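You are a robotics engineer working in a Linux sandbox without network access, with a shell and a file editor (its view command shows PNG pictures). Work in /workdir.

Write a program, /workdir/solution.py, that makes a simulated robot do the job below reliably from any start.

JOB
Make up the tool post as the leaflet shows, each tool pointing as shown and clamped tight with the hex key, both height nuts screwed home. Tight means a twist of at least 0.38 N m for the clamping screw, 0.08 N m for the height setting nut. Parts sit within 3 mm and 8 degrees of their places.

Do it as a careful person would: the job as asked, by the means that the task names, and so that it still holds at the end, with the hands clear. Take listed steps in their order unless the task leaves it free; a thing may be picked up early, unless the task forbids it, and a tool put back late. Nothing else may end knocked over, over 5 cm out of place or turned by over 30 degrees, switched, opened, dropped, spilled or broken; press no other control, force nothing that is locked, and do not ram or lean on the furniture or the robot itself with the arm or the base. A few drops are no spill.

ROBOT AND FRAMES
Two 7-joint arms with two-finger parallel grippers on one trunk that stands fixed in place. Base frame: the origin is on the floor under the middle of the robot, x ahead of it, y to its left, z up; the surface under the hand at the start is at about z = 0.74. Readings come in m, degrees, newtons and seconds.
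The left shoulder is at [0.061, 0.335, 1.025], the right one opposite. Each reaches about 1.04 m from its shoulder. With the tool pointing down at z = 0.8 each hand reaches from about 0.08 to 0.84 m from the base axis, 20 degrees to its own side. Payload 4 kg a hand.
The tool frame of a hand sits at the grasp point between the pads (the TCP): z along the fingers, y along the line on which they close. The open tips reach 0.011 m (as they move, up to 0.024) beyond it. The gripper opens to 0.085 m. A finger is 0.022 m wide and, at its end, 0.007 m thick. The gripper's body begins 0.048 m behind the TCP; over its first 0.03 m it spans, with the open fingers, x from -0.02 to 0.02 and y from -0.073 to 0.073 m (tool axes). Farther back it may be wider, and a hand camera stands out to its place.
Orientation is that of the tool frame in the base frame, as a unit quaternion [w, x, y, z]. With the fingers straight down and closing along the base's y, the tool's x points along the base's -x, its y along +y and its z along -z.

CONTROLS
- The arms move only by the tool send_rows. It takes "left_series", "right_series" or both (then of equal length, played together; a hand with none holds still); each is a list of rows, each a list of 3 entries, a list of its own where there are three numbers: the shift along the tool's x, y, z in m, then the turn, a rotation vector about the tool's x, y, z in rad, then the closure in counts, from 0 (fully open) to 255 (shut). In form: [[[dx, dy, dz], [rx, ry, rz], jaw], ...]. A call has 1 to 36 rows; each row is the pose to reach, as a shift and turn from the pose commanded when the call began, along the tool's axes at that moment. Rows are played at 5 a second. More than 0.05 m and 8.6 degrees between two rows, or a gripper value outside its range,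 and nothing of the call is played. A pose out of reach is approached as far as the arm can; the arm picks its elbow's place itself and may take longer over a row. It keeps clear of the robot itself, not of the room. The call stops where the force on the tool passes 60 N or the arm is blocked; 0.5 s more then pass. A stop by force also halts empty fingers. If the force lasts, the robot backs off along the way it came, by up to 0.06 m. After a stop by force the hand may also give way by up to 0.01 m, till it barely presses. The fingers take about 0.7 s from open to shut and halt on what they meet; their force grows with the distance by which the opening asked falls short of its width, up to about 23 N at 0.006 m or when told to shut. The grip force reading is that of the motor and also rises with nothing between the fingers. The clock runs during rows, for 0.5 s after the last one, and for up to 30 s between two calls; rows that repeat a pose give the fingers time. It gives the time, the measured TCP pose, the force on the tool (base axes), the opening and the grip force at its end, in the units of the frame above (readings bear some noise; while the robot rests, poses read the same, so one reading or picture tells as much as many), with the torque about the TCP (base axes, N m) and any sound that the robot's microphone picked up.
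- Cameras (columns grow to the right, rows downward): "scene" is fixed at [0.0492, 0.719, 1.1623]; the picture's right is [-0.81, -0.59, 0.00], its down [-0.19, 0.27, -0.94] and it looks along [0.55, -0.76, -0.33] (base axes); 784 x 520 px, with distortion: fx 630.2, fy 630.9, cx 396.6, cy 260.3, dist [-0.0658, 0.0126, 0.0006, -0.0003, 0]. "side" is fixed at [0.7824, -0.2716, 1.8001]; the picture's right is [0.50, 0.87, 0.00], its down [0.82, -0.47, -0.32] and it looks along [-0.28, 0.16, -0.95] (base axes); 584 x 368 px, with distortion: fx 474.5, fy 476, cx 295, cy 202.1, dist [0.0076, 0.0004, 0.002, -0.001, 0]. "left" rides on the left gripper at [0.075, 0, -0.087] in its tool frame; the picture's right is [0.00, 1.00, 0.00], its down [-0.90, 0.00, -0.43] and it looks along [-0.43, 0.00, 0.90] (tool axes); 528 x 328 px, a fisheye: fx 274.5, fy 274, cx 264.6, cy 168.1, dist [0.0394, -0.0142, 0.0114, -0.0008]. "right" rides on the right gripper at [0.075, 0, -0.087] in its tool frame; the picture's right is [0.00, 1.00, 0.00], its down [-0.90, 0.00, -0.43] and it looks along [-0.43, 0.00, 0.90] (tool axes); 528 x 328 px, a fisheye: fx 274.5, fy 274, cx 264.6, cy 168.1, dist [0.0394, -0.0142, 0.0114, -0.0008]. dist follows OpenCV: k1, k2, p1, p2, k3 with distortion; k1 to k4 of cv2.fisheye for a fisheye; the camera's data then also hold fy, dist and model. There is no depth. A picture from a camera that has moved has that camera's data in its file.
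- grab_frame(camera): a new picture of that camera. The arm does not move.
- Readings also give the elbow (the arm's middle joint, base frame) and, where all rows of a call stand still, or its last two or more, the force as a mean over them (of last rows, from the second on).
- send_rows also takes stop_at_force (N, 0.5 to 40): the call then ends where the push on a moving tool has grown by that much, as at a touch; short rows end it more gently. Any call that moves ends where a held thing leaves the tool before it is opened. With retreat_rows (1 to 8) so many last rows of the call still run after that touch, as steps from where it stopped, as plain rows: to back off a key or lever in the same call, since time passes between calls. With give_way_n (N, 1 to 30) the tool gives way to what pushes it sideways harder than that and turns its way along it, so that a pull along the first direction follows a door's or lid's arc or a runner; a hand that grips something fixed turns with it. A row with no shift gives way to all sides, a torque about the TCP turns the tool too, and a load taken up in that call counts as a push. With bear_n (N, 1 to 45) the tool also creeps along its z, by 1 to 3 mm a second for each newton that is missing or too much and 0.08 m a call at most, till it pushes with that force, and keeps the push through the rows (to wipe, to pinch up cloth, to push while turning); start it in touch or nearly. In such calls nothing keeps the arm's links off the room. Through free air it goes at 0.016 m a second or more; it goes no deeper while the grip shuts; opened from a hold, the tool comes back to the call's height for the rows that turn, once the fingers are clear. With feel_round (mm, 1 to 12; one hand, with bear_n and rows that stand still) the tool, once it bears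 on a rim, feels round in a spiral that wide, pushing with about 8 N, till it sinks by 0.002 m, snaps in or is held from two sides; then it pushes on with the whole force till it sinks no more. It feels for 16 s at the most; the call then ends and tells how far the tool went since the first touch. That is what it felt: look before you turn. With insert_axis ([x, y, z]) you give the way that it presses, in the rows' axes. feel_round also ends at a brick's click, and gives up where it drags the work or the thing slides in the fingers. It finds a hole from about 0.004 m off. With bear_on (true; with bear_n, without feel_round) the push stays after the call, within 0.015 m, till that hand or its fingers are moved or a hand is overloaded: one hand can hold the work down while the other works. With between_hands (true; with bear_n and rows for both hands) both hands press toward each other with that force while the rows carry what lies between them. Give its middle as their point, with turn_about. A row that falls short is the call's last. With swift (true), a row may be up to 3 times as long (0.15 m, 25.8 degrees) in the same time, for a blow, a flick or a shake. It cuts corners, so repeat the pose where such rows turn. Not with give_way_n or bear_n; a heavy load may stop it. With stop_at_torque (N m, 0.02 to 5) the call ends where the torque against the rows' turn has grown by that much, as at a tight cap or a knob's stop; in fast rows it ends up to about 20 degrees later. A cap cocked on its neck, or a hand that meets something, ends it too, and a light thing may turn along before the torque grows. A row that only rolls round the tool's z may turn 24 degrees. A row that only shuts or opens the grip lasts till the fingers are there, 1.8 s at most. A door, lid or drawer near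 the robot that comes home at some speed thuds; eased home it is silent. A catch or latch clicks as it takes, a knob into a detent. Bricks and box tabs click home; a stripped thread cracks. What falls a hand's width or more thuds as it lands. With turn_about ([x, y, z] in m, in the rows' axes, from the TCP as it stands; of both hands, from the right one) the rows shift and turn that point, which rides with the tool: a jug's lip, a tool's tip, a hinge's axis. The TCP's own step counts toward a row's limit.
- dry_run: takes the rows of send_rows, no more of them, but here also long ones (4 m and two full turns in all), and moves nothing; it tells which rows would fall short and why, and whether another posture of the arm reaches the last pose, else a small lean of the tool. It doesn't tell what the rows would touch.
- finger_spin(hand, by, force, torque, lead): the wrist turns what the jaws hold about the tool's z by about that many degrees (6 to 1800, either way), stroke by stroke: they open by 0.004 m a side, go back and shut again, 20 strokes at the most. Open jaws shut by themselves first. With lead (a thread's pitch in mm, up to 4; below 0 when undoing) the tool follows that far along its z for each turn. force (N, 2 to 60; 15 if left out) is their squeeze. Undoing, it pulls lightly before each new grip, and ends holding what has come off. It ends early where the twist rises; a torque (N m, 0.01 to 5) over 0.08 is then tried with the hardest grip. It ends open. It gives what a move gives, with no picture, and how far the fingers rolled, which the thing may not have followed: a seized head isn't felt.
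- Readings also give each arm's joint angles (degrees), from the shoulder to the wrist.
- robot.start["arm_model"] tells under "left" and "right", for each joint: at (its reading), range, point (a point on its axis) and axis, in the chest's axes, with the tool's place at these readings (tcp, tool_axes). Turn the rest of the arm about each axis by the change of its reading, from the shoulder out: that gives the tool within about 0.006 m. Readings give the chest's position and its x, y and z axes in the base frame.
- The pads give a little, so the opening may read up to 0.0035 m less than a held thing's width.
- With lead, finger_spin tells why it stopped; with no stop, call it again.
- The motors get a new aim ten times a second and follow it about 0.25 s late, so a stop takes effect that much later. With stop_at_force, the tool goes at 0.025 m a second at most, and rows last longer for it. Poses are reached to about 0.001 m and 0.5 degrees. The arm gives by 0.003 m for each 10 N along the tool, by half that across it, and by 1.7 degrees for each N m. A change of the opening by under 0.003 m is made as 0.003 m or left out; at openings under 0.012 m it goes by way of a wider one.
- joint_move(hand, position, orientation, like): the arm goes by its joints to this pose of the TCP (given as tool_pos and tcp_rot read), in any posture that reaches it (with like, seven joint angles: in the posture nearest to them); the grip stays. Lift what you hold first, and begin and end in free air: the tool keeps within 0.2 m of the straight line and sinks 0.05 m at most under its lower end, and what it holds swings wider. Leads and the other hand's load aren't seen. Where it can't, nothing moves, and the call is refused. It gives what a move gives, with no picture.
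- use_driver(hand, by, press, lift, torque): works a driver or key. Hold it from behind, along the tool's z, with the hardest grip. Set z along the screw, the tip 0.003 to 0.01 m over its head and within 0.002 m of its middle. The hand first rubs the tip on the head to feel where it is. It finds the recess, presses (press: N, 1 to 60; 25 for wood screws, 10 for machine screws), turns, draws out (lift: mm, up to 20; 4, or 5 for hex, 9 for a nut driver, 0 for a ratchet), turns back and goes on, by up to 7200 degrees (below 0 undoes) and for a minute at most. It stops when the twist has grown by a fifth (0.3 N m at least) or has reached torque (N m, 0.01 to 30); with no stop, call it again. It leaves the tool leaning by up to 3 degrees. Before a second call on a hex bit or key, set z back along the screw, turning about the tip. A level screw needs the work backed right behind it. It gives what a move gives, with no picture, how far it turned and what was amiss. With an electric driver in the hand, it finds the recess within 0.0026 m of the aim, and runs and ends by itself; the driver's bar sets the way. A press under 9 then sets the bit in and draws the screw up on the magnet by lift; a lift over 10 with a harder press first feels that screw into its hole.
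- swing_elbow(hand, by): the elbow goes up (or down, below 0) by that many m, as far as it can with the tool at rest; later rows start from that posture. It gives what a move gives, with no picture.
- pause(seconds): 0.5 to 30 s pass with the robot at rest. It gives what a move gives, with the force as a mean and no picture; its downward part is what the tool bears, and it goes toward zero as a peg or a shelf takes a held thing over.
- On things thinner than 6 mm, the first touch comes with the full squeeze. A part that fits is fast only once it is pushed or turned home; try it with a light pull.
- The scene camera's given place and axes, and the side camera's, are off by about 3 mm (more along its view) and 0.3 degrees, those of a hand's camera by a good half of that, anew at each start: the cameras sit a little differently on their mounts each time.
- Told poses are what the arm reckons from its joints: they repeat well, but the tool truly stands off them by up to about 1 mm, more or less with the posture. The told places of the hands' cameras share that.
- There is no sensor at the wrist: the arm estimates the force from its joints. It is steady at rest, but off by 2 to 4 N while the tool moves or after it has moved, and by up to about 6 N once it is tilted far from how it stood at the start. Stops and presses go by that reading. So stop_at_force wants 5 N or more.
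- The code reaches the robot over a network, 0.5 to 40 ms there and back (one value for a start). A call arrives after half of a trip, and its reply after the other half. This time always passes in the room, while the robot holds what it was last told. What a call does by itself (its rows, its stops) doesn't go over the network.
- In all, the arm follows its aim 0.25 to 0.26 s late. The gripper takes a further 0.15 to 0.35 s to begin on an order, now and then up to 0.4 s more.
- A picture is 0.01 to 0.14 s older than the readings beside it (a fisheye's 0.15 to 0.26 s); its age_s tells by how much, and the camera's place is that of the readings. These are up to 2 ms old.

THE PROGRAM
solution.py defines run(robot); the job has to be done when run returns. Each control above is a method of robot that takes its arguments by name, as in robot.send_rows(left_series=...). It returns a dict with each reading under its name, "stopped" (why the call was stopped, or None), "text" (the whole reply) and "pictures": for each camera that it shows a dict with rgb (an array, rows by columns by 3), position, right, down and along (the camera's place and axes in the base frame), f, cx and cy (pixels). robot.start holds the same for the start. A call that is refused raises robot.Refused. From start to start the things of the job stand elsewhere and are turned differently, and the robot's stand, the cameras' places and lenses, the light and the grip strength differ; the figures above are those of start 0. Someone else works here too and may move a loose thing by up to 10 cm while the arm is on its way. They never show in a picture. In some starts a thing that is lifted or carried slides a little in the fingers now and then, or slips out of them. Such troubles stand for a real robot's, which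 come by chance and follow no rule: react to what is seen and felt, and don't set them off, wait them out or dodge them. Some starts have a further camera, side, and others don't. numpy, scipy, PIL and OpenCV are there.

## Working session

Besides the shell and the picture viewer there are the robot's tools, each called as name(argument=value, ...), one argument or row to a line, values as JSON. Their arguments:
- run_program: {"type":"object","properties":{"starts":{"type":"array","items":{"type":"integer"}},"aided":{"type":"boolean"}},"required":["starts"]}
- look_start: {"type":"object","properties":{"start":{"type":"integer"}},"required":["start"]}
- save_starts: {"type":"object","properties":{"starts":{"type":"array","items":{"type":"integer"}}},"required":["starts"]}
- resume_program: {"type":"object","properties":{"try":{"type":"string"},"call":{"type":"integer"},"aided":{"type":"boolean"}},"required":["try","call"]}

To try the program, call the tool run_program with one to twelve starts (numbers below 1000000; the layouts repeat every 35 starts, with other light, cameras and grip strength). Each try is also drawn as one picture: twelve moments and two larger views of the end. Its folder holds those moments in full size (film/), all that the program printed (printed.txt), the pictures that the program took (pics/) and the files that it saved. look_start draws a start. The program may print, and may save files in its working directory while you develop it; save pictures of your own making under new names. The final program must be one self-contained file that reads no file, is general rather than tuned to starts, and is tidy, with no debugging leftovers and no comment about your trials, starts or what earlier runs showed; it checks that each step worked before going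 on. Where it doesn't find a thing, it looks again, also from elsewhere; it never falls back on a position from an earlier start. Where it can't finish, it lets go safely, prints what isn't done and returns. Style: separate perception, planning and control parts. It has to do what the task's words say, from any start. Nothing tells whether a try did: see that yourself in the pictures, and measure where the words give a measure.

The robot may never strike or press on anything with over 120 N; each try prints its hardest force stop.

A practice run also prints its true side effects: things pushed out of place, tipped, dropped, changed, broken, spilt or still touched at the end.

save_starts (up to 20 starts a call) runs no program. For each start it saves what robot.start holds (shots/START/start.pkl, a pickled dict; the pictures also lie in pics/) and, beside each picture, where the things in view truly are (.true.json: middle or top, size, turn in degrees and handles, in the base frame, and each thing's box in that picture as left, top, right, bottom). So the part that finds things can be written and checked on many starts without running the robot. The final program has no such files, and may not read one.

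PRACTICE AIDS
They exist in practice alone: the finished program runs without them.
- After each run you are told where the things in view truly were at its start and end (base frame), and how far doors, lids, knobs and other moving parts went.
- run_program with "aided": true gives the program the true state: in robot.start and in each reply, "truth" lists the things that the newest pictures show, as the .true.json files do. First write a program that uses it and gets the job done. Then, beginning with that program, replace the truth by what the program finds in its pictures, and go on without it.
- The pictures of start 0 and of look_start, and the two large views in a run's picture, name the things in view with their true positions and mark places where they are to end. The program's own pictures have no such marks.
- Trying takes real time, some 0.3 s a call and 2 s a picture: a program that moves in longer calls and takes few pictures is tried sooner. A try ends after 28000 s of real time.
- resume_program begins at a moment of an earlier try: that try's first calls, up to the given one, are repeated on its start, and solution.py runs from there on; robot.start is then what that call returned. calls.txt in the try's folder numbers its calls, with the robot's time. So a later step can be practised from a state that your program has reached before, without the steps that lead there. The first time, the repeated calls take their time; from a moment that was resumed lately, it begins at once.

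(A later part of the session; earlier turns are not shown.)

```bash
cd /workdir; cat src/00_head.py src/10_solids.py src/12_shapes.py
```

```text
"""Make up the quick-change tool post as its leaflet shows.

Sections: geometry, shapes of the things, perception, planning, control, and the job itself.
Lengths are in metres (the shape tables in millimetres), angles in degrees, poses are 4 x 4 matrices.
"""
import collections
import functools
import itertools
import math

import cv2
import numpy as np
from scipy.sparse import csgraph
from scipy.spatial import ConvexHull, cKDTree
from scipy.spatial.transform import Rotation

# ======================================================================================================
# Geometry
# ======================================================================================================

MM = 0.001
BENCH = 0.74
X, Y, Z = np.eye(3)


def unit(v):
    v = np.asarray(v, float)
    return v / (np.linalg.norm(v, axis=-1, keepdims=True) + 1e-12)


def spin(vector):
    """Rotation matrix of a rotation vector in radians."""
    return cv2.Rodrigues(np.array(vector, float))[0]


def rotvec(matrix):
    return Rotation.from_matrix(matrix).as_rotvec()


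def rot(axis, degrees):
    return spin(unit(axis) * math.radians(degrees))


def swing(a, b):
    """Rotation vector of the shortest turn from direction a to direction b."""
    c = np.cross(a, b)
    return unit(c) * math.atan2(np.linalg.norm(c), np.dot(a, b))


def angle(a, b):
    return math.degrees(math.acos(np.clip(unit(a) @ unit(b), -1, 1)))


def wrap(degrees):
    return (degrees + 180) % 360 - 180


def pose(position=(0, 0, 0), rotation=np.eye(3)):
    T = np.eye(4)
    T[:3, :3], T[:3, 3] = rotation, position
    return T


def inverse(T):
    return pose(-T[:3, :3].T @ T[:3, 3], T[:3, :3].T)


def apply(T, points):
    return np.asarray(points, float) @ T[:3, :3].T + T[:3, 3]


def shifted(T, shift):
    return pose(T[:3, 3] + shift, T[:3, :3])


def turned(T, rotation, about):
    """The pose T after a turn about a fixed point."""
    return pose(about + rotation @ (T[:3, 3] - about), rotation @ T[:3, :3])


def frame(z, y):
    """Rotation with the given z axis and a y axis as near to y as can be."""
    z = unit(z)
    x = unit(np.cross(y, z))
    return np.c_[x, np.cross(z, x), z]


def heading(v):
    return math.degrees(math.atan2(v[1], v[0]))


def level(degrees):
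    return rot(Z, degrees) @ X


# ======================================================================================================
# Shapes
# ======================================================================================================

class Solid:
    """A convex piece, given by its corners in millimetres."""

    def __init__(self, corners):
        self.corners = np.array(corners, float) * MM
        self.hull = ConvexHull(self.corners)
        _, first = np.unique(np.round(self.hull.equations, 5) + 0.0, axis=0, return_index=True)
        self.planes = self.hull.equations[first]

    def depth(self, points):
        """Signed distance, positive outside (a lower bound near the corners)."""
        return (points @ self.planes[:, :3].T + self.planes[:, 3]).max(-1)

    def edges(self, step):
        """Points on the edges, with their tangents."""
        points, tangents = [], []
        for i, corners in enumerate(self.hull.simplices):
            for k, j in enumerate(self.hull.neighbors[i]):
                if j > i and self.hull.equations[i, :3] @ self.hull.equations[j, :3] < 0.999:
                    a, b = self.corners[np.delete(corners, k)]
                    n = max(1, round(np.linalg.norm(b - a) / step))
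                    points.append(a + np.outer((np.arange(n) + 0.5) / n, b - a))
                    tangents.append(np.tile(unit(b - a), (n, 1)))
        return np.vstack(points), np.vstack(tangents)

    def skin(self, step):
        """Points spread over the surface."""
        points = []
        for a, b, c in self.corners[self.hull.simplices]:
            n = math.ceil(max(np.linalg.norm(b - a), np.linalg.norm(c - a), np.linalg.norm(c - b)) / step * 1.5)
            i, j = np.nonzero(np.add.outer(np.arange(n + 1), np.arange(n + 1)) <= n)
            points.append(a + np.outer(i / n, b - a) + np.outer(j / n, c - a))
        return np.vstack([self.corners, thin(np.vstack(points), step)])


class Round(Solid):
    """An upright cylinder."""

    def __init__(self, diameter, z0, z1, x=0.0, y=0.0):
        super().__init__([(*p, z) for p in polygon(16, diameter, x, y) for z in (z0, z1)])
        self.middle, self.radius, self.ends = np.array([x, y, 0]) * MM, diameter / 2 * MM, (z0 * MM, z1 * MM)

    def depth(self, points):
        radial = np.linalg.norm(points[..., :2] - self.middle[:2], axis=-1) - self.radius
        return np.maximum(radial, np.maximum(self.ends[0] - points[..., 2], points[..., 2] - self.ends[1]))

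    def edges(self, step):
        n = max(12, round(2 * math.pi * self.radius / step))
        out = np.array([level(360 * k / n) for k in range(n)])
        return (np.vstack([self.middle + out * self.radius + z * Z for z in self.ends]),
                np.tile(np.cross(Z, out), (2, 1)))

    def outline(self, eye, step):
        """Points on the two lines where the wall turns away from the eye."""
        to_eye = (eye - self.middle)[:2]
        reach = np.linalg.norm(to_eye)
        if reach < 1.5 * self.radius:
            return np.zeros((0, 3))
        n = max(1, round((self.ends[1] - self.ends[0]) / step))
        heights = self.ends[0] + (np.arange(n) + 0.5) / n * (self.ends[1] - self.ends[0])
        a = math.atan2(to_eye[1], to_eye[0]) + np.array([[-1], [1]]) * math.acos(self.radius / reach)
        return self.middle + np.stack(np.broadcast_arrays(self.radius * np.cos(a), self.radius * np.sin(a), heights),
                                      -1).reshape(-1, 3)


def thin(points, step):
    return points[np.unique(np.floor(points / step + 0.37).astype(int), axis=0, return_index=True)[1]]


def polygon(n, diameter, x=0.0, y=0.0):
    return [(x + diameter / 2 * math.cos(2 * math.pi * k / n), y + diameter / 2 * math.sin(2 * math.pi * k / n))
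            for k in range(n)]


def prism(outline, z0, z1):
    return Solid([(x, y, z) for x, y in outline for z in (z0, z1)])


def box(x0, x1, y0, y1, z0, z1):
    return Solid(list(itertools.product((x0, x1), (y0, y1), (z0, z1))))


def hexagon(across_flats, z0, z1):
    return prism(polygon(6, across_flats / math.cos(math.pi / 6)), z0, z1)


class Shape:
    """A thing made of convex pieces, less some holes, with the edges that a camera may see of it."""

    def __init__(self, name, solids, holes=(), step=1.5, skin_step=3.0, middle=None):
        self.name, self.solids, self.holes, self.step = name, solids, holes, step * MM
        self.planes = np.zeros((len(solids), max(len(s.planes) for s in solids), 4))
        for i, s in enumerate(solids):
            self.planes[i] = np.resize(s.planes, self.planes.shape[1:])
        self.corners = np.vstack([s.corners for s in solids])
        self.middle = (self.corners.min(0) + self.corners.max(0)) / 2 if middle is None else np.array(middle) * MM
        self.radius = np.linalg.norm(self.corners - self.middle, axis=1).max()
        points, tangents = (np.vstack(v) for v in zip(*[s.edges(self.step) for s in [*solids, *holes]]))
        keep = np.flatnonzero(self._creased(points, tangents))
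        keep = keep[np.unique(np.round(points[keep] / (0.6 * self.step)), axis=0, return_index=True)[1]]
        self.edge_points, self.edge_tangents = points[keep], tangents[keep]
        skin = np.vstack([s.skin(skin_step * MM) for s in solids])
        self.skin = skin[self.depth(skin) > -0.4 * MM]
        self.bulk = np.vstack([self.skin, *[(s.corners + 3 * s.corners.mean(0)) / 4 for s in solids]])

    def _creased(self, points, tangents):
        """Which points lie on a real edge, and not on the seam between two pieces."""
        u = unit(np.cross(tangents, [0.31, 0.53, 0.79]))
        a = np.linspace(0, 2 * math.pi, 24, endpoint=False)[:, None, None]
        ring = points + 0.3 * MM * (np.cos(a) * u + np.sin(a) * np.cross(tangents, u))
        filled = self.depth(ring) < 0
        for hole in self.holes:
            filled &= hole.depth(ring) > 0
        share = filled.mean(0)
        return (share > 0.05) & (share < 0.95) & (abs(share - 0.5) > 0.07)

    def depth(self, points):
        return np.min([s.depth(points) for s in self.solids], 0)

    def hides(self, points, eye):
        """Which points this shape hides from the eye (all in the shape's frame)."""
        normals, offsets = self.planes[..., :3].astype(np.float32), self.planes[..., 3:].astype(np.float32)
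        points = (points + 0.4 * MM * unit(eye - points)).astype(np.float32)
        slope = normals @ (eye.astype(np.float32) - points).T
        slope[slope == 0] = 1e-12
        t = -(normals @ points.T + offsets) / slope
        enter = (t * (slope < 0)).max(1).clip(0)
        leave = np.where(slope > 0, t, np.float32(1)).min(1).clip(None, 1)
        return (enter < leave).any(0)

    def edges(self, eye):
        """The edge points and their tangents that the eye sees (all in the shape's frame)."""
        walls = [s.outline(eye, self.step) for s in self.solids if isinstance(s, Round)]
        points = np.vstack([self.edge_points, *walls])
        tangents = np.vstack([self.edge_tangents, np.tile(Z, (len(points) - len(self.edge_points), 1))])
        seen = ~self.hides(points, eye)
        return points[seen], tangents[seen]


BOTH = (1, -1)
BLOCK_TOP, HOLDER_HEIGHT, BOARD_TOP = 76, 37.5, 9

# The block: x runs along the tools, the dovetails are at +y and -y, z = 0 is the bench.
BLOCK = Shape('block', [
    prism([(a * x, b * y) for a in BOTH for b in BOTH for x, y in ((60, 80), (55, 85))], 0, 14),
    box(-37.7, 37.7, -69.8, 69.8, 14, 30), box(-41.9, 41.9, -41.9, 41.9, 30, BLOCK_TOP), hexagon(14.8, BLOCK_TOP, 83),
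    *[prism([(-16.4, s * 41.9), (16.4, s * 41.9), (22.5, s * 50.9), (-22.5, s * 50.9)], 30, BLOCK_TOP) for s in BOTH]],
    [*[Round(15, 56, BLOCK_TOP, 0, s * 21) for s in BOTH],
     *[box(-8.3, 8.3, s * 30, s * 50.9, 45.7, 62.3) for s in BOTH]], step=3, skin_step=4)

# The holder: the groove is at -x, the slot for the tool at +x.
STUD_X, HOLE_X, HOLE_Y, SLOT_FLOOR = -4, 8.5, 26, 8.7
HOLDER = Shape('holder', [
    box(-8.4, 0, -42, 42, 0, HOLDER_HEIGHT), box(0, 17.5, -42, 42, 0, SLOT_FLOOR),
    box(0, 17.5, -42, 42, 23.7, HOLDER_HEIGHT), Round(7.3, HOLDER_HEIGHT, 55, STUD_X),
    *[prism([(-17.5, s * 17.6), (-8.4, s * 23.5), (-8.4, s * 42), (-17.5, s * 42)], 0, HOLDER_HEIGHT) for s in BOTH]],
    [Round(8.5, 30, HOLDER_HEIGHT, HOLE_X, s * HOLE_Y) for s in BOTH], step=2)

# The tool: its point is at +x, with the gold insert on top.
TOOL = Shape('tool', [box(-54, 43.7, -5.9, 5.9, 0, 12), prism([(43.7, -5.9), (43.7, 5.9), (52.5, 0)], 0, 12),
                      prism([(43.7, -4.9), (43.7, 4.9), (54, 0)], 12, 13)], step=2, middle=(0, 0, 6))
INSERT = np.array([(45.5, -2, 13), (45.5, 0, 13), (45.5, 2, 13), (47.5, 0, 13), (49.5, 0, 13)]) * MM
PLUNGER = Shape('plunger', [box(-9.9, 9.9, -7.9, 7.9, 0, 15.9)])
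SPINDLE = Shape('spindle', [Round(13.9, 0.4, 28), Round(21.4, 28, 31.6), hexagon(13.9, 31.6, 43.7)])
SCREW = Shape('screw', [Round(7, 0.3, 20), Round(12.7, 20, 28)], [Round(6.6, 24, 28)], step=1.2)
NUT = Shape('nut', [Round(29.5, 0, 4), Round(15.3, 4, 19.2), Round(21.8, 19.2, 31)], [Round(9.4, 0, 31)])


def hex_bar(*stations):
    """Pieces of a hexagonal bar that lies in the x-z plane, through stations (x, z, its direction there)."""
    rings = [[(x - r * math.sin(math.radians(a)), y, z + r * math.cos(math.radians(a))) for r, y in polygon(6, 6.9)]
             for x, z, a in stations]
    return [Solid(a + b) for a, b in zip(rings, rings[1:])]


# The hex key: the long arm runs up z from its tip, the short arm along +x.
KEY = Shape('key', hex_bar((0, 0, 90), (0, 82.3, 90), (1.3, 87, 60), (4.7, 90.4, 30), (9.4, 91.7, 0), (32.7, 91.7, 0)),
            step=2, skin_step=2.5, middle=(0, 0, 55))
REST = Shape('rest', [box(-65, 65, -35, 35, 0, 8), *[box(x - 4, x + 4, -30, 30, 8, 16) for x in (-42.3, 42.3)]],
             step=3, skin_step=4)

SOCKETS = ((-50, 24, 39, 15), (5, 16.5, 31, 8.4), (55, 16.5, 31, 8.4))    # y, diameter, top, bore
SOCKET_X, SOCKET_FLOOR = -25, 11


def board_shape(side):
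    cradles = [box(x - 4, x + 4, side * (20 + y0), side * (20 + y1), z0, z1) for x in (30, 90)
               for y0, y1, z0, z1 in ((-11.3, 11.3, BOARD_TOP, 16), (-11.3, -6.5, 16, 19.5), (6.5, 11.3, 16, 19.5))]
    return Shape('board', [box(-115, 115, -85, 85, 0, BOARD_TOP), *cradles,
                           *[Round(d, BOARD_TOP, top, SOCKET_X, side * y) for y, d, top, _ in SOCKETS]],
                 [Round(bore, BOARD_TOP, top, SOCKET_X, side * y) for y, _, top, bore in SOCKETS], step=3, skin_step=4)


BOARDS = {side: board_shape(side) for side in BOTH}
SLABS = (REST, *BOARDS.values())

# The leaflet stands on its lower edge and leans back, towards +x.
LEAFLET_UP = rot(Y, 32) @ Z
LEAFLET = Shape('leaflet', [Solid([up * LEAFLET_UP + y * Y + back * X
                                   for up in (0, 305) for y in (-215, 215) for back in (0, 1.5)])], step=6, skin_step=8,
                middle=(0, 0, 0))
LEAFLET_STAND = Shape('stand', [Solid([(x, y, z) for y in (-170, 170) for x, z in ((5, 0), (170, 0), (90, 130))])],
                      step=20, skin_step=8)


def tip_reach(width):
    """How far the finger tips stand beyond the TCP at an opening (both in millimetres)."""
    return math.sqrt(57.5 ** 2 - (width / 2 - 5.5) ** 2) - 33


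def pad_solids(width):
    tip = tip_reach(width)
    return [box(-11, 11, s * width / 2, s * (width / 2 + 7), tip - 37.5, tip) for s in BOTH]


@functools.cache
def hand_shape(width):
    """The gripper, its camera and the wrist in the tool frame, at an opening in whole millimetres."""
    h, tip = width / 2, tip_reach(width)
    backs = [box(-8, 8, s * (h + 7), s * (h + 13), tip - 37.5, tip - 6) for s in BOTH]
    links = [Solid([(a * x, s * y, z) for a in BOTH for x, y, z in (
        (15, h, tip - 36), (15, h + 15, tip - 34), (15, h + 36, tip - 39), (19, 69 + h / 7, -62),
        (20, 69 + h / 7, -92), (20, 6, -62), (20, 6, -92))]) for s in BOTH]
    return Shape('hand', [*pad_solids(width), *backs, *links, box(-20, 20, -40, 40, -104, -46), Round(80, -150, -102),
                          box(-58, -30, -22, 22, -121, -82), box(36, 97, -16, 16, -126, -82),
                          box(30, 82, -48, 48, -175, -142), Round(96, -350, -150)], step=50, skin_step=10)


@functools.cache
def finger_screen(width):
    """The fingers, a little enlarged, as they stand in their camera's way."""
    h, tip = width / 2, tip_reach(width)
    return Shape('fingers', [solid for s in BOTH for solid in (
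        box(-12, 12, s * (h + 0.3), s * (h + 15), tip - 38, tip + 1),
        Solid([(a * x, s * y, z) for a in BOTH for x, y, z in (
            (16, h - 1, tip - 34), (16, h + 16, tip - 31), (17, h + 39, tip - 37), (21, 78, -62), (21, 5, -62))]))],
        step=50, skin_step=50)
```

```bash
cd /workdir; cat src/20_view.py src/25_coarse.py src/27_relief.py
```

```text
# ======================================================================================================
# Perception
# ======================================================================================================

class Body:
    """A shape at a pose."""

    def __init__(self, shape, T):
        self.shape, self.T = shape, T

    @property
    def middle(self):
        return apply(self.T, self.shape.middle)

    def depth(self, points):
        return self.shape.depth(apply(inverse(self.T), points))

    def hides(self, points, eye):
        back = inverse(self.T)
        return self.shape.hides(apply(back, points), apply(back, eye))


class View:
    """One picture with its camera. `mount` corrects the told pose of the camera, in the camera's own frame."""

    def __init__(self, picture, mount=np.eye(4), screens=()):
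        self.rgb = np.asarray(picture['rgb'])
        self.size = np.array(self.rgb.shape[1::-1])
        self.told = pose(picture['position'], frame(picture['along'], picture['down']))
        self.T = self.told @ mount
        self.focal = np.array([picture['f'], picture.get('fy', picture['f'])], float)
        self.centre = np.array([picture['cx'], picture['cy']], float)
        self.dist = np.array(picture.get('dist', np.zeros(5)), float)
        self.fisheye = picture.get('model') == 'fisheye'
        self.screens = list(screens)
        self.fresh = np.ones(self.rgb.shape[:2], np.float32)     # 0 where an edge belongs to something known
        self.smooth = cv2.GaussianBlur(self.rgb.astype(np.float32), (0, 0), 0.7)
        grain = np.linalg.norm(np.diff(self.smooth, axis=1), axis=2) / np.sqrt(self.smooth[:, 1:].mean(2) + 20)
        self.faint = max(2.0 * float(np.median(grain)), 0.2)     # the contrast at which an edge counts half

    @property
    def eye(self):
        return self.T[:3, 3]

    def project(self, points):
        c = (np.asarray(points, float) - self.eye) @ self.T[:3, :3]
        k = self.dist
        if self.fisheye:
            r = np.hypot(c[..., 0], c[..., 1]) + 1e-12
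            t = np.minimum(np.arctan2(r, c[..., 2]), 1.5)
            t2 = t * t
            xy = c[..., :2] * (t * (1 + t2 * (k[0] + t2 * (k[1] + t2 * (k[2] + t2 * k[3])))) / r)[..., None]
        else:
            depth = np.maximum(c[..., 2], 1e-3)
            x, y = np.clip(c[..., 0] / depth, -1.3, 1.3), np.clip(c[..., 1] / depth, -1.3, 1.3)
            r2 = x * x + y * y
            g = 1 + r2 * (k[0] + r2 * (k[1] + r2 * k[4]))
            xy = np.stack([x * g + 2 * k[2] * x * y + k[3] * (r2 + 2 * x * x),
                           y * g + k[2] * (r2 + 2 * y * y) + 2 * k[3] * x * y], -1)
        return xy * self.focal + self.centre

    def linearise(self, points):
        """Pixels of the points, and their change with a move of the points (... x 2 x 3)."""
        pixels = self.project(points)
        moved = self.project(np.asarray(points)[..., None, :] + 1e-5 * np.eye(3))
        return pixels, np.swapaxes(moved - pixels[..., None, :], -1, -2) / 1e-5

    def contains(self, pixels, margin=4):
        return ((pixels > margin) & (pixels < self.size - 1 - margin)).all(-1)

    def tint(self):
        """Brightness and warmth of each pixel, as logarithms, with the grey bench at zero."""
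        logs = np.log(self.smooth + 5)
        tint = np.dstack([logs.mean(2), logs[..., 0] - logs[..., 2]])
        upper = tint[:int(0.65 * len(tint)):3, ::3].reshape(-1, 2)
        upper = upper[upper[:, 0] > np.median(upper[:, 0]) - 0.6]
        return tint - np.median(upper[abs(upper[:, 1] - np.percentile(upper[:, 1], 30)) < 0.12], 0).astype(np.float32)

    def sample(self, image, pixels):
        p = np.asarray(pixels, np.float32)
        return cv2.remap(image, p[..., 0], p[..., 1], cv2.INTER_LINEAR, borderMode=cv2.BORDER_REPLICATE)

    def discount(self, bodies, areas=()):
        """Mark known bodies (of a flat slab the edges alone) and areas, given by their corners, as telling nothing new."""
        self.fresh[:] = 1
        rims = [(corners, True) for corners in areas]
        for body in bodies:
            slab = body.shape in SLABS
            if slab:
                corners = apply(body.T, body.shape.solids[0].corners)
                rims += [(corners[face], False) for face in ([0, 2, 6, 4], [1, 3, 7, 5])]
            if body.shape is not REST and self.contains(self.project(body.middle), -150):
                for solid in body.shape.solids[slab:]:
                    outline = cv2.convexHull(self.project(apply(body.T, solid.corners)).astype(np.float32), returnPoints=False)
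                    rims.append((apply(body.T, solid.corners[outline[:, 0]]), True))
        for corners, filled in rims:
            rim = np.linspace(corners, np.roll(corners, -1, 0), 40, axis=1).reshape(-1, 3)
            pixels = [np.round(self.project(rim) * 16).astype(np.int32)]
            cv2.polylines(self.fresh, pixels, True, 0, 4, shift=4)
            if filled:
                cv2.fillPoly(self.fresh, pixels, 0, shift=4)

    def hidden(self, points, others=()):
        """Which points the hand or other things hide."""
        hidden = np.zeros(len(points), bool)
        if len(points):
            rays = unit(points - self.eye)
            for body in [*self.screens, *others]:
                to_body = body.middle - self.eye
                near = ~hidden & (np.linalg.norm(np.cross(rays, to_body), axis=1) < body.shape.radius)
                if near.any():
                    hidden[near] = body.hides(points[near], self.eye)
        return hidden


class Trace:
    """The visible edges of a body in one view, and the picture's edges found across each of their points."""

    def __init__(self, body, view, reach, others=()):
        points, tangents = body.shape.edges(apply(inverse(body.T), view.eye))
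        points, tangents = apply(body.T, points), tangents @ body.T[:3, :3].T
        pixels, slopes = view.linearise(points)
        along = np.einsum('nij,nj->ni', slopes, tangents)
        length = np.linalg.norm(along, axis=1) * body.shape.step
        keep = view.contains(pixels) & (length > 0.2 * body.shape.step * np.linalg.norm(slopes[:, 0], axis=1))
        keep[keep] = ~view.hidden(points[keep], others)
        self.points, self.pixels, self.length = points[keep], pixels[keep], length[keep]
        along = unit(along[keep])
        self.normals = np.c_[-along[:, 1], along[:, 0]]
        self.slopes = np.einsum('ni,nij->nj', self.normals, slopes[keep])
        self.offsets, self.strengths = np.zeros((2, len(self.points), 3))
        if len(self.points):
            self._search(view, along, reach)

    def _search(self, view, along, reach):
        steps = np.arange(-math.ceil(reach) - 1.5, math.ceil(reach) + 2, 0.5)
        line = self.pixels[:, None] + steps[:, None] * self.normals[:, None]
        before, at, after = (view.sample(view.smooth, line + k * along[:, None]) for k in (-1.2, 0, 1.2))
        profile = (before + at + after) / 3
        across = np.linalg.norm(profile[:, 2:] - profile[:, :-2], axis=2)
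        lengthwise = np.linalg.norm(after - before, axis=2)[:, 1:-1] / 2.4
        contrast = (across - lengthwise) / np.sqrt(profile[:, 1:-1].mean(2) + 20)
        a, b, c = across[:, :-2], across[:, 1:-1], across[:, 2:]
        peaks = np.where((b >= a) & (b > c), contrast[:, 1:-1].clip(0), 0)
        places = steps[2:-2] + 0.25 * (a - c) / np.minimum(a - 2 * b + c, -1e-6)
        best = np.argsort(-peaks, axis=1)[:, :3]
        strength = np.take_along_axis(peaks, best, 1)
        self.offsets = np.take_along_axis(places, best, 1).clip(-50, 50)
        self.strengths = strength ** 2 / (strength ** 2 + view.faint ** 2)

    def pull(self, moved, sigma):
        """For points that have moved so far across their edges: where the picture wants each, and how firmly."""
        share = self.strengths * np.exp(-0.5 * ((self.offsets - moved[:, None]) / sigma) ** 2)
        total = share.sum(1)
        return (share * self.offsets).sum(1) / (total + 1e-9), total / (total + 0.25) * np.minimum(self.length, 3) / 3

    def match(self, sigma=0.7):
        """How well each point sits on an edge of the picture, from 0 to 1."""
        return (self.strengths * np.exp(-0.5 * (self.offsets / sigma) ** 2)).max(1)


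class Freedom:
    """Up to six unknowns of a fit: a shift and a turn along the axes of the frame `where`, with their spreads."""

    def __init__(self, where, shift_mm, turn_degrees):
        self.where = where
        self.spread = np.r_[np.broadcast_to(shift_mm, 3) * MM, np.radians(np.broadcast_to(turn_degrees, 3))] + 1e-7
        self.value = np.zeros(6)

    @property
    def local(self):
        return pose(self.value[:3], spin(self.value[3:]))

    def motion(self, where=None):
        where = self.where if where is None else where
        return where @ self.local @ inverse(where)

    def slopes(self, trace, where):
        arm = trace.points - apply(where, self.value[:3])
        return np.c_[trace.slopes @ where[:3, :3], np.cross(arm, trace.slopes) @ where[:3, :3]]


class Link:
    """A body seen in a view, with the freedoms that move the body and those that move the camera on its mount."""

    def __init__(self, body, view, body_moves=(), camera_moves=(), others=()):
        self.body, self.view, self.others = body, view, others
        self.body_moves, self.camera_moves = body_moves, camera_moves
        self.body_start, self.view_start = body.T, view.T

    def update(self):
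        self.body.T, self.view.T = self.body_start, self.view_start
        for freedom in self.body_moves:
            self.body.T = freedom.motion() @ self.body.T
        for freedom in self.camera_moves:
            self.view.T = freedom.motion(self.frame_of(freedom)) @ self.view.T

    def frame_of(self, freedom):
        return self.view_start if freedom.where is None else freedom.where


EDGE_NOISE = 0.6    # pixels


def adjust(links, reaches=(5, 3, 2, 1.5)):
    """Move bodies and cameras until the edges of the shapes lie on those in the pictures. Gives the covariance."""
    freedoms = list({id(f): f for link in links for f in [*link.body_moves, *link.camera_moves]}.values())
    column = {id(f): slice(6 * i, 6 * i + 6) for i, f in enumerate(freedoms)}
    spread = np.concatenate([f.spread for f in freedoms])
    for reach in reaches:
        traces, rows = [], []
        for link in links:
            trace = Trace(link.body, link.view, reach, link.others)
            J = np.zeros((len(trace.points), len(spread)))
            for f in link.body_moves:
                J[:, column[id(f)]] += f.slopes(trace, f.where)
            for f in link.camera_moves:
                J[:, column[id(f)]] -= f.slopes(trace, link.frame_of(f))
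            traces.append(trace)
            rows.append(J * spread)
        start = np.concatenate([f.value for f in freedoms]) / spread
        step = np.zeros(len(spread))
        for sigma in np.geomspace(reach * 0.6, max(reach * 0.3, 0.6), 5):
            H, g = np.eye(len(spread)), -start
            for trace, J in zip(traces, rows):
                target, weight = trace.pull(J @ step, sigma)
                weighted = J.T * weight / max(sigma, EDGE_NOISE) ** 2
                H, g = H + weighted @ J, g + weighted @ target
            step = np.linalg.solve(H, g)
        for f in freedoms:
            f.value = f.value + (step * spread)[column[id(f)]]
        for link in links:
            link.update()
    return np.linalg.inv(H) * np.outer(spread, spread)


def grid_points(x_range, y_range, cell, height):
    xs, ys = np.arange(*x_range, cell), np.arange(*y_range, cell)
    return np.stack(np.broadcast_arrays(xs[:, None], ys[None, :], height), -1)


def spot_block(views, bench):
    """Where the blue foot plate is, to a centimetre or two; None if no view shows it."""
    cell = 0.005
    points = grid_points((0.3, 0.95), (-0.5, 0.5), cell, bench + 0.014)
    votes = np.zeros(points.shape[:2], np.float32)
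    for view in views:
        pixels = view.project(points)
        seen = view.contains(pixels)
        colour = view.sample(view.smooth, pixels)
        blueness = np.log((colour[..., 2] + 10) / (colour[..., 0] + 10))
        if seen.any():
            votes += seen * (blueness - np.median(blueness[seen]) > 0.4)
    share = cv2.blur(votes.clip(0, 2), (round(0.17 / cell), round(0.12 / cell)))
    if share.max() < 0.15:
        return None
    return points[share > 0.9 * share.max()].mean(0) - 0.014 * Z




class Relief:
    """What several views from above tell together, on a grid over the bench.

    `edges` holds for each storey the level edges on which the views agree (directions as double angles), `tint` their
    mean tint, and `busy` how much they disagree at the height of the bench and the boards: there something stands.
    """

    CELL, STOREY, SPAN = 1.25 * MM, 3 * MM, 260

    def __init__(self, views, bench, low, high, storeys=29):
        self.bench, self.origin = bench, np.array([low[0], low[1], bench])
        size = np.ceil((np.array(high[:2]) - low[:2]) / self.CELL).astype(int)
        sums, weights = np.zeros((storeys, *size, 4), np.float32), np.full((storeys, *size), 0.05, np.float32)
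        moments = {floor: np.zeros((*size, 4), np.float32) for floor in (0, round(BOARD_TOP * MM / self.STOREY))}
        for view in (v for v in views if v.eye[2] > bench + 0.13):
            layers, weight, detail = self._from_above(view)
            for storey in range(storeys):
                self._add(sums[storey], layers, view, storey)
                self._add(weights[storey], weight, view, storey)
            for storey, total in moments.items():
                self._add(total, detail, view, storey)
        sums /= weights[..., None]
        self.edges, self.tint = sums[..., 0] + 1j * sums[..., 1], sums[..., 2:]
        self.soft = np.array([cv2.GaussianBlur(s[..., :2].copy(), (0, 0), 1.0) for s in sums]).view(np.complex64)[..., 0]
        spreads = [cv2.blur((second - first ** 2 / (w + 1e-6)) / (w - ww / (w + 1e-6) + 0.05), (9, 9))
                   for w, first, second, ww in (np.moveaxis(m, -1, 0) for m in moments.values())]
        self.busy = np.sqrt(np.minimum(*spreads).clip(0))

    def _add(self, total, sheet, view, storey):
        scale = (view.eye[2] - self.bench - storey * self.STOREY) / self.SPAN / self.CELL
        offset = (view.eye - self.origin)[:2] / self.CELL - scale * self.SPAN
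        (x0, y0), (x1, y1) = np.clip([offset, offset + 2 * scale * self.SPAN], 0, total.shape[:2]).astype(int)
        if x1 > x0 and y1 > y0:
            matrix = np.array([[scale, 0, offset[1] - y0], [0, scale, offset[0] - x0]])
            total[x0:x1, y0:y1] += cv2.warpAffine(sheet, matrix, (y1 - y0, x1 - x0))

    def _from_above(self, view):
        """The picture as if taken straight down, as weighted layers of edges and tint, the weight, and fine detail."""
        rays = grid_points(*[(-self.SPAN, self.SPAN + 1)] * 2, 1, -self.SPAN) / self.SPAN
        points = view.eye + rays * (view.eye[2] - self.bench)
        pixels, some = view.project(points), points[5::10, 5::10]
        covered = view.hidden(some.reshape(-1, 3)).reshape(some.shape[:2]).astype(np.uint8)
        free = view.contains(pixels) & (cv2.resize(cv2.dilate(covered, np.ones((3, 3))), pixels.shape[:2]) == 0)
        flat, tint = view.sample(view.smooth, pixels), view.sample(view.tint, pixels)
        fresh = free * view.sample(view.fresh, pixels)
        gx, gy = (cv2.Sobel(flat, cv2.CV_32F, *order, scale=0.25) for order in ((0, 1), (1, 0)))
        double = -((gx + 1j * gy) ** 2).sum(2) / (flat.mean(2) + 20)
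        peak = cv2.dilate(abs(double), np.ones((5, 5)))
        double *= fresh * abs(double) / (peak + 1e-6) / (peak + 8 * view.faint ** 2)
        steep = (-unit(rays)[..., 2] ** 3).astype(np.float32)
        weight = free * steep ** 2
        layers = cv2.GaussianBlur(np.dstack([double.real, double.imag, tint]) * weight[..., None], (0, 0), 0.8)
        fresh = cv2.erode(fresh, np.ones((3, 3)))
        fine, broad = (cv2.GaussianBlur(tint[..., 0] * fresh, (0, 0), s) / (cv2.GaussianBlur(fresh, (0, 0), s) + 1e-4)
                       for s in (1.0, 4.5))
        detail, w = fine - broad, fresh * steep
        return layers, weight, np.dstack([w, w * detail, w * detail ** 2, w * w])

    def cells(self, heights, tints, busy, reach=7):
        """Points of the bench above which there is such a tint at one of the heights, and something stands near."""
        fits = np.any([in_range(cv2.blur(self.tint[round(h * MM / self.STOREY)], (3, 3)), tints) for h in heights], 0)
        index = 2 * np.argwhere((fits & (cv2.dilate(self.busy, np.ones((reach, reach))) > busy))[::2, ::2])
        return self.origin + np.c_[index * self.CELL, np.zeros(len(index))]

    def busy_at(self, cells):
        return self.busy.take(self._steps(cells - self.origin))

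    def front_edge(self, before):
        """The x of the bench's front edge: the longest line across the grid before that x."""
        lines = self.edges[0, :round((before - self.origin[0]) / self.CELL)].real.mean(1)
        return self.origin[0] + self.CELL * np.argmin(lines)

    def _steps(self, points):
        _, nx, ny = self.edges.shape
        return np.round(points / [self.CELL, self.CELL, self.STOREY]).astype(int) @ [ny, 1, nx * ny]

    def scan(self, sketch, T, cells):
        """The score of a sketch, at the pose T moved to each of the cells."""
        points, directions = sketch.at(T)
        index = self._steps(cells - self.origin)[:, None] + self._steps(points)
        return (self.soft.take(index, mode='clip') @ directions).real

    def climb(self, sketch, T, shift_mm, turn_degrees):
        """The best pose near T, by an ever narrower random search, and its score."""
        random = np.random.default_rng(0)
        for width in np.geomspace(1, 0.15, 6):
            draws = random.normal(size=(160, 6)) * width * np.r_[np.array(shift_mm) * MM, np.radians(turn_degrees)]
            draws[0] = 0
            middle = apply(T, sketch.middle)
            poses = np.tile(T, (len(draws), 1, 1))
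            poses[:, :3, :3] = Rotation.from_rotvec(draws[:, 3:]).as_matrix() @ T[:3, :3]
            poses[:, :3, 3] = middle + draws[:, :3] - poses[:, :3, :3] @ sketch.middle
            points, directions = sketch.at(poses)
            points[..., 2] = points[..., 2].clip(self.bench)
            field = self.soft if width > 0.4 else self.edges
            scores = (field.take(self._steps(points - self.origin), mode='clip') * directions).sum(1).real
            T = poses[scores.argmax()]
        return T, scores.max()


def in_range(tint, tints):
    (darkest, brightest), (coldest, warmest) = tints
    return (darkest < tint[..., 0]) & (tint[..., 0] < brightest) & (coldest < tint[..., 1]) & (tint[..., 1] < warmest)


class Sketch:
    """The level edges of a shape as they are seen from above, in one of the ways it can lie."""

    def __init__(self, shape, rotation, most=90, below=np.inf):
        eyes = [(Z + lean * level(a)) @ rotation + shape.middle for a, lean in ((0, 0), *((a, 0.3) for a in (45, 135, 225, 315)))]
        walls = []
        for solid in (s for s in shape.solids if isinstance(s, Round)):
            outline = solid.outline(eyes[0], shape.step)
            inward = (solid.middle - outline) * [1, 1, 0]
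            walls += [outline, outline + 0.6 * inward + 0.92 * solid.radius * unit(rotation[2] * [1, 1, 0])]    # the gleam
        points = np.vstack([shape.edge_points, *walls])
        tangents = np.vstack([shape.edge_tangents, np.tile(Z, (len(points) - len(shape.edge_points), 1))])
        weights = np.mean([~shape.hides(points, eye) for eye in eyes], 0) * (1 - (tangents @ rotation[2]) ** 2)
        keep = np.flatnonzero((weights > 0.25) & (points @ rotation[2] < below))
        keep = keep[np.linspace(0, len(keep) - 1, min(most, len(keep))).astype(int)]
        self.points, self.tangents, self.weights = points[keep], tangents[keep], weights[keep] / weights[keep].sum()
        self.middle = shape.middle

    def at(self, T):
        back = np.swapaxes(T[..., :3, :3], -1, -2)
        tangents = self.tangents @ back
        doubles = np.exp(-2j * np.arctan2(tangents[..., 1], tangents[..., 0])) * self.weights
        return self.points @ back + T[..., None, :3, 3], doubles.astype(np.complex64)


def resting(shape, rotation, floor):
    """The pose of a shape so turned, with its middle over the origin and its lowest corner at the floor."""
    return pose(np.r_[-(rotation @ shape.middle)[:2], floor - (shape.corners @ rotation[2]).min()], rotation)


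class Stance:
    """A way to lie, up to the yaw: flat on one of some floors, or leaning at about such a slant."""

    def __init__(self, pitch=0, roll=0, period=360, floors=(0, BOARD_TOP), leaning=False):
        self.rotation, self.period = rot(Y, pitch) @ rot(X, roll), period
        self.floors, self.leaning = np.array(floors) * MM, leaning
        self.shift_mm, self.turn_degrees = ((2, 2, 2), (6, 6, 4)) if leaning else ((2, 2, 0.4), (0.5, 0.5, 4))


@functools.cache
def sketch_of(shape, stance):
    return Sketch(shape, stance.rotation, below=0.08 if shape is LEAFLET else np.inf)


def search(relief, shape, stance, cells, most, yaws=range(360), possible=lambda T: True):
    """The likeliest poses of a shape in a stance above the cells, with their scores."""
    sketch = sketch_of(shape, stance)
    size = np.linalg.norm((sketch.points - shape.middle) @ stance.rotation[:2].T, axis=1).max()
    yaws = yaws[:stance.period:max(1, round(math.degrees(3.5 * MM / size)))]
    found = []
    for floor in stance.floors:
        poses = [resting(shape, rot(Z, yaw) @ stance.rotation, floor) for yaw in yaws]
        scores = np.array([relief.scan(sketch, T, cells) for T in poses])
        for _ in range(most):
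            i, k = np.unravel_index(scores.argmax(), scores.shape)
            if scores[i, k] > 0.015:
                T, score = relief.climb(sketch, shifted(poses[i], cells[k]), stance.shift_mm, stance.turn_degrees)
                found += [(T, score)] * bool(possible(T))
            scores[np.ix_(abs(wrap(np.array(yaws) - yaws[i])) < 40, np.linalg.norm(cells - cells[k], axis=1) < 0.006)] = 0
    return sorted(found, key=lambda item: -item[1])[:most]
```

```bash
cd /workdir; cat src/30_parts.py src/35_world.py
```

```text
# Tints: a range of brightness and a range of warmth.
DARK, COPPER, SILVER = ((-3, -0.15), (-0.4, 0.3)), ((-1, 0.5), (0.55, 2)), ((-0.6, 1.5), (-0.1, 0.35))
WOOD, GOLD = ((-0.3, 2), (0.3, 2)), ((-0.3, 2), (0.55, 3))
BUSY = 0.055


class Kind:
    """A sort of loose part: how many there are, how they look and lie, and the turns that leave them the same."""

    def __init__(self, shape, count, tints, heights, lies, twins=(np.eye(3),), round_=False):
        self.shape, self.name, self.count, self.tints, self.stances = shape, shape.name, count, tints, lies
        self.heights = heights
        self.twins = [turned(np.eye(4), rotation, shape.middle) for rotation in twins]
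        self.round = round_

    def tinted(self, tints):
        """Whether these tints, one for each view, may be those of such a part."""
        (darkest, brightest), (coldest, warmest) = self.tints
        return len(tints) > 0 and in_range(np.median(tints, 0), ((darkest - 0.4, brightest + 0.1), (coldest - 0.1, warmest + 0.1)))


def leaning(*slants, floors=(0, BOARD_TOP)):
    return [Stance(pitch, roll, floors=floors, leaning=True) for pitch, roll in slants]


PLUNGERS = Kind(PLUNGER, 2, COPPER, (15, 24), [Stance(period=180), Stance(90, period=90), *leaning((30, 0), (0, 30))],
                [rot(Z, a) @ rot(X, b) for a in (0, 180) for b in (0, 90, 180, 270)])
SPINDLES = Kind(SPINDLE, 2, SILVER, (18, 27, 42, 54),
                [Stance(period=60), Stance(82), Stance(180, period=1),
                 *leaning((15, 0), (65, 0), (100, 0))], [rot(Z, 60 * k) for k in range(6)])
HOLDERS = Kind(HOLDER, 2, DARK, (36, 45), [Stance(), Stance(90), Stance(-90), Stance(roll=90),
                                           *leaning((16, 0), (-16, 0), (0, 9), (0, -9), floors=(0, 5))])
TOOLS = Kind(TOOL, 2, DARK, (12, 21, 27), [Stance(floors=(0, BOARD_TOP, 16)), *leaning((7, 0), (-7, 0), (15, 0))])
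SCREWS = Kind(SCREW, 4, SILVER, (9, 18, 27, 39), [Stance(period=1), Stance(180, period=1),
                                                  Stance(82), *leaning((60, 0), (105, 0))], round_=True)
NUTS = Kind(NUT, 2, SILVER, (21, 30, 39), [Stance(period=1), Stance(180, period=1), Stance(98),
                                           *leaning((20, 0), (75, 0), (115, 0))], round_=True)
KEYS = Kind(KEY, 1, DARK, (6, 15, 21), [Stance(roll=roll, floors=(0, BOARD_TOP, 16)) for roll in (90, -90)]
            + leaning((0, 80), (0, 100), (0, -80), (0, -100), floors=(0, 8)))
KINDS = (HOLDERS, TOOLS, KEYS, NUTS, SPINDLES, PLUNGERS, SCREWS)


class Part(Body):
    def __init__(self, kind, T):
        super().__init__(kind.shape, T)
        self.kind, self.fitted, self.match, self.evidence = kind, False, 0.0, 0.0


def best_views(views, body, count, others=()):
    """The views that show most of a body."""
    points = apply(body.T, body.shape.middle + 0.5 * (body.shape.skin[::max(1, len(body.shape.skin) // 12)] - body.shape.middle))
    worth = []
    for view in views:
        seen = view.contains(view.project(points))
        seen[seen] = ~view.hidden(points[seen], others)
        worth.append(seen.mean() / np.linalg.norm(view.eye - body.middle) ** 2)
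    return [views[k] for k in np.argsort(worth)[::-1][:count] if worth[k] > 0.3 * max(worth)]


def refit(body, views, shift_mm, turn_degrees, others=(), reaches=(4, 2.5, 1.5), slack=0.3):
    """Fit a body to the views; gives the covariance. The cameras may give way by `slack` millimetres meanwhile."""
    moves = Freedom(pose(body.middle), shift_mm, turn_degrees)
    links = [Link(body, view, [moves], [Freedom(None, slack, slack / 10)], others) for view in views]
    spread = adjust(links, reaches)[:6, :6] if links else np.eye(6)
    body.match, body.evidence = agreement(body, views, others)
    for link in links:
        link.view.T = link.view_start
    return spread


def flat_pose(part, bench):
    """The pose near its own in which a part lies flat on the bench, on a board or in a socket; None if it leans."""
    up = part.T[2, :3]
    ups = [twin[:3, :3] @ stance.rotation[2] for stance in part.kind.stances if not stance.leaning for twin in part.kind.twins]
    if part.kind.tints is SILVER:
        ups = [math.hypot(*u[:2]) * level(heading(up)) + u[2] * Z for u in ups]
    nearest = min(ups, key=lambda u: angle(u, up))
    T = turned(part.T, spin(swing(part.T[:3, :3] @ nearest, Z)), part.middle)
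    drops = bench + MM * np.array([0, BOARD_TOP, SOCKET_FLOOR, 16]) - apply(T, part.shape.corners)[:, 2].min()
    drop = drops[np.argmin(abs(drops))]
    return shifted(T, drop * Z) if angle(nearest, up) < 7 and abs(drop) < 0.003 else None


def refine(part, views, others, bench):
    """Fit a part to close views, lying flat unless it looks clearly better otherwise."""
    free = Part(part.kind, part.T)
    refit(free, views, 2, 4, others, (6, 4, 2.5, 1.5))
    flats = [Part(part.kind, T) for T in (flat_pose(part, bench), flat_pose(free, bench)) if T is not None]
    for flat in flats:
        refit(flat, views, (2, 2, 0.1), (0.1, 0.1, 4), others, (5, 3, 1.5))
    doubt = 0.08 if borne(free, others, bench, 0.0015) else 0.4
    best = max([free, *flats], key=lambda p: p.match - doubt * (p is free))
    part.T, part.match = best.T, best.match


def agreement(body, views, others=()):
    """The share of a body's edges that the pictures show, and their length in millimetres beyond chance."""
    traces = [Trace(body, view, 2, others) for view in views]
    fresh = [view.fresh[tuple(np.round(t.pixels).astype(int).T[::-1])] for view, t in zip(views, traces)]
    total = sum(t.length @ f for t, f in zip(traces, fresh))
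    if total < 20:
        return 0.0, 0.0
    share = sum(t.match() * f @ t.length for t, f in zip(traces, fresh)) / total
    return share, (share - 0.3) * np.mean([f.sum() for f in fresh]) * body.shape.step / MM


def tint_of(body, views, others=()):
    """The tint of a body's surface in each view that shows it."""
    tints = []
    for view in views:
        points = apply(body.T, body.shape.skin)
        points = points[view.contains(view.project(points))]
        points = points[~view.hidden(points, [body, *others])]
        if len(points) > 3:
            tints.append(np.median(view.sample(view.tint, view.project(points)[None])[0], 0))
    return np.array(tints).reshape(-1, 2)


def overlap(a, b):
    """How deep two bodies reach into each other; below zero, the gap between them."""
    if np.linalg.norm(a.middle - b.middle) > a.shape.radius + b.shape.radius + 0.005:
        return -0.005
    points = apply(inverse(b.T) @ a.T, a.shape.bulk)
    depth = -b.shape.depth(points)
    for hole in b.shape.holes:
        depth = np.minimum(depth, hole.depth(points))
    return depth.max()


def borne(body, others, bench, play):
    """Whether a body rests on something and reaches into nothing, give or take the play."""
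    deepest = max(bench - apply(body.T, body.shape.corners)[:, 2].min(), *[overlap(body, other) for other in others])
    return abs(deepest) < play


def find_fixture(relief, views, shape, cells, yaws, others=()):
    """A thing that stands flat on the bench at one of the cells; None if there is none."""
    bodies = []
    for T, _ in search(relief, shape, Stance(floors=[0]), cells, 3, yaws):
        bodies.append(Body(shape, pose(np.r_[T[:2, 3], relief.bench], rot(Z, heading(T[:3, 0])))))
        refit(bodies[-1], best_views(views, bodies[-1], 5, others), (3, 3, 0.3), (0, 0, 2), others)
    best = max(bodies, key=lambda body: body.match, default=None)
    return best if best and best.match > 0.35 else None


def insert_shows(tool, views, others):
    """Above zero if the views show a bright insert where this pose of a tool has it, below zero if dark steel."""
    vote = 0.0
    for view in views:
        points = apply(tool.T, np.vstack([INSERT, INSERT - 0.018 * X - MM * Z]))
        facing = unit(view.eye - points[0]) @ tool.T[:3, 2]
        if facing > 0.3 and view.contains(view.project(points)).all() and not view.hidden(points, others).any():
            insert, shank = np.median(view.sample(view.tint, view.project(points).reshape(2, -1, 2)), axis=1)
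            vote += facing * (1 if (insert - shank).sum() > 0.6 else -1)
    return vote


def settle_tool(tool, views, others):
    """Tell which end of a tool is the point and which face bears the gold insert."""
    variants = []
    for (flip, about), roll in itertools.product(((0, 0), (180, 0), (180, -5)), (0, 90, 180, 270)):
        variant = Part(TOOLS, tool.T @ turned(np.eye(4), rot(Z, flip) @ rot(X, roll), TOOL.middle + about * MM * X))
        refit(variant, views, 1.5, 2, others, (3, 1.5))
        variants.append((variant.match + 0.08 * np.clip(insert_shows(variant, views, others), -2, 2), variant))
    tool.T = max(variants, key=lambda item: item[0])[1].T


def explain(kinds, relief, views, cells, others):
    """The part that best explains what is seen above a patch of cells, or None."""
    best = None
    for slanted in (False, True):
        for kind in kinds:
            for stance in (s for s in kind.stances if s.leaning == slanted):
                for T, _ in search(relief, kind.shape, stance, cells, 1 if stance.period < 100 else 2,
                                   possible=lambda T: borne(Body(kind.shape, T), others, relief.bench, 0.0035)):
                    part = Part(kind, T)
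                    shown = best_views(views, part, 5, others)
                    refit(part, shown, stance.shift_mm, stance.turn_degrees, others)
                    part.worth = part.evidence * part.match * (0.8 if slanted else 1)
                    if (part.match > 0.42 and (best is None or part.worth > best.worth)
                            and borne(part, others, relief.bench, 0.003) and kind.tinted(tint_of(part, shown, others))):
                        best = part
        if best and best.match > (0.55 if best.kind.tints is SILVER else 0.7):
            break
    if best and best.kind is TOOLS:
        settle_tool(best, best_views(views, best, 6, others), others)
    return best


def sockets_of(body):
    """The sockets of a board: the kind of part that each takes, and the pose of that part in it."""
    return [(SPINDLES if bore > 10 else SCREWS, body.T @ pose(np.array([SOCKET_X, side * y, SOCKET_FLOOR]) * MM))
            for side, shape in BOARDS.items() if body.shape is shape for y, _, _, bore in SOCKETS]


def in_sockets(board, views, others):
    """The parts that stand in the sockets of a board."""
    for kind, T in sockets_of(board):
        parts = [Part(kind, T @ pose(rotation=rot(Z, yaw))) for yaw in ((0,) if kind.round else (0, 15, 30, 45))]
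        shown = [] if any(overlap(parts[0], o) > 0.002 for o in others) else best_views(views, parts[0], 5, others)
        for part in parts:
            refit(part, shown, (0.7, 0.7, 0.3), (0.5, 0.5, 8), others)
        part = max(parts, key=lambda p: p.match)
        if part.match > 0.45 and kind.tinted(tint_of(part, shown, others)):
            yield part


def find_parts(wanted, views, known, bench, low, high, areas):
    """Find so many parts of each kind, patch by patch from the busiest on; the large ones first."""
    for view in views:
        view.discount([])
    found = [part for board in known for part in in_sockets(board, views, known)
             if wanted.get(part.kind) and (low[:2] < part.middle[:2]).all() and (part.middle[:2] < high[:2]).all()]
    wanted = {kind: count - sum(p.kind is kind for p in found) for kind, count in wanted.items()}
    for group, radius in (((HOLDERS, TOOLS, KEYS), 0.06), ((PLUNGERS,), 0.016), ((NUTS, SPINDLES, SCREWS), 0.02)):
        kinds, parts = [kind for kind in group if wanted.get(kind, 0) > 0], []
        if not kinds:
            continue
        for view in views:
            view.discount([*known, *found], areas)
        relief = Relief(views, bench, low, high, 20)
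        cells = relief.cells(sorted({h for kind in kinds for h in kind.heights}), kinds[0].tints, BUSY, round(radius / 0.003))
        cells = cells[outside(cells, [b for b in [*known, *found] if b.shape not in SLABS])]
        for _ in range(2 * sum(wanted[kind] for kind in kinds) + 8):
            if not len(cells) or all(sum(p.kind is k and p.match > 0.5 for p in parts) >= wanted[k] for k in kinds):
                break
            weights = relief.busy_at(cells)
            crowd = cKDTree(cells).query_ball_point(cells, radius / 3)
            distance = np.linalg.norm(cells - cells[np.argmax([weights[near].sum() for near in crowd])], axis=1)
            part = explain(kinds, relief, views, cells[distance < radius], [*known, *found, *parts])
            keep = distance > radius / 2
            if part:
                parts.append(part)
                keep = (distance > radius / 10) & outside(cells, [part], radius / 3)
            cells = cells[keep]
        for kind in kinds:
            found += sorted((p for p in parts if p.kind is kind), key=lambda p: -p.worth)[:wanted[kind]]
    return found


def outside(cells, bodies, margin=0.004):
    """Which cells of the bench lie clear of the bodies, as seen from above."""
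    clear = np.ones(len(cells), bool)
    for body in bodies:
        clear &= cKDTree(apply(body.T, body.shape.skin)[:, :2]).query(cells[:, :2])[0] > margin
    return clear


class World:
    """What is known of the bench and the things on it."""

    def __init__(self, bench):
        self.bench, self.front = bench, None
        self.block, self.leaflet, self.fixtures, self.parts = None, None, [], []

    def bodies(self, but=()):
        return [b for b in (self.block, *self.fixtures, *self.parts) if b and b not in but]

    def terrain(self, but=()):
        leaflet = [self.leaflet, Body(LEAFLET_STAND, self.leaflet.T)] if self.leaflet else []
        return Terrain([*self.bodies(but), *leaflet], self.bench)

    def blind_areas(self):
        """The leaflet and the floor before the bench, where no part is to be looked for."""
        areas = [np.array([(self.front + 0.003 - x, y, self.bench) for x, y in ((0, -1), (0, 1), (0.4, 1), (0.4, -1))])]
        if self.leaflet:
            areas.append(apply(self.leaflet.T, [up * LEAFLET_UP + y * Y for up, y in (
                (-0.002, -0.218), (-0.002, 0.218), (0.3, 0.218), (0.3, -0.218))]))
        return areas

    def around(self, offset, half):
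        """Cells of the bench about a spot given from the block."""
        cells = self.block.T[:3, 3] + offset + grid_points((-half, half), (-half, half), 0.003, 0).reshape(-1, 3)
        cells[:, 2] = self.bench
        return cells

    def find_block(self, views, near):
        relief = Relief(views, self.bench, near - 0.16, near + 0.16)
        cells = near + grid_points((-0.04, 0.04), (-0.04, 0.04), 0.002, 0).reshape(-1, 3)
        self.block = find_fixture(relief, views, BLOCK, cells, range(-30, 31))

    def find_fixtures(self, views):
        middle = self.block.T[:3, 3]
        relief = Relief(views, self.bench, middle - [0.33, 0.45, 0], middle + [0.33, 0.45, 0])
        self.front = relief.front_edge(middle[0] - 0.2)
        boards = [find_fixture(relief, views, BOARDS[side], self.around([-0.05, side * 0.245, 0], 0.07), range(-25, 26),
                               [self.block]) for side in BOTH]
        self.fixtures = [board for board in boards if board]
        cells = relief.cells([BOARD_TOP], WOOD, -1)
        cells = cells[(cells[:, 0] > self.front) & outside(cells, self.bodies(), 0.02)]
        rest = find_fixture(relief, views, REST, cells, range(180), self.bodies()) if len(cells) else None
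        self.fixtures += [rest] if rest else []
        self.leaflet = find_fixture(relief, views, LEAFLET, self.around([0.17, 0, 0], 0.1), range(-25, 26), self.bodies())

    def find_parts(self, wanted, views, low, high, but=()):
        return find_parts(wanted, views, self.bodies(but), self.bench, np.maximum(low[:2], [self.front, -1]), high,
                          self.blind_areas())


def calibrate(block, views):
    """Fit the block and the camera's seat on the hand to views of the block from several sides."""
    block_moves, seat = Freedom(block.T, (5, 5, 0.7), (0.1, 0.1, 3)), Freedom(None, (1.5, 1.5, 2.5), 0.3)
    adjust([Link(block, view, [block_moves], [seat, Freedom(None, 0.3, 0.03)]) for view in views], (7, 5, 3, 2, 1.5))
    return seat.local, agreement(block, views)[0]
```

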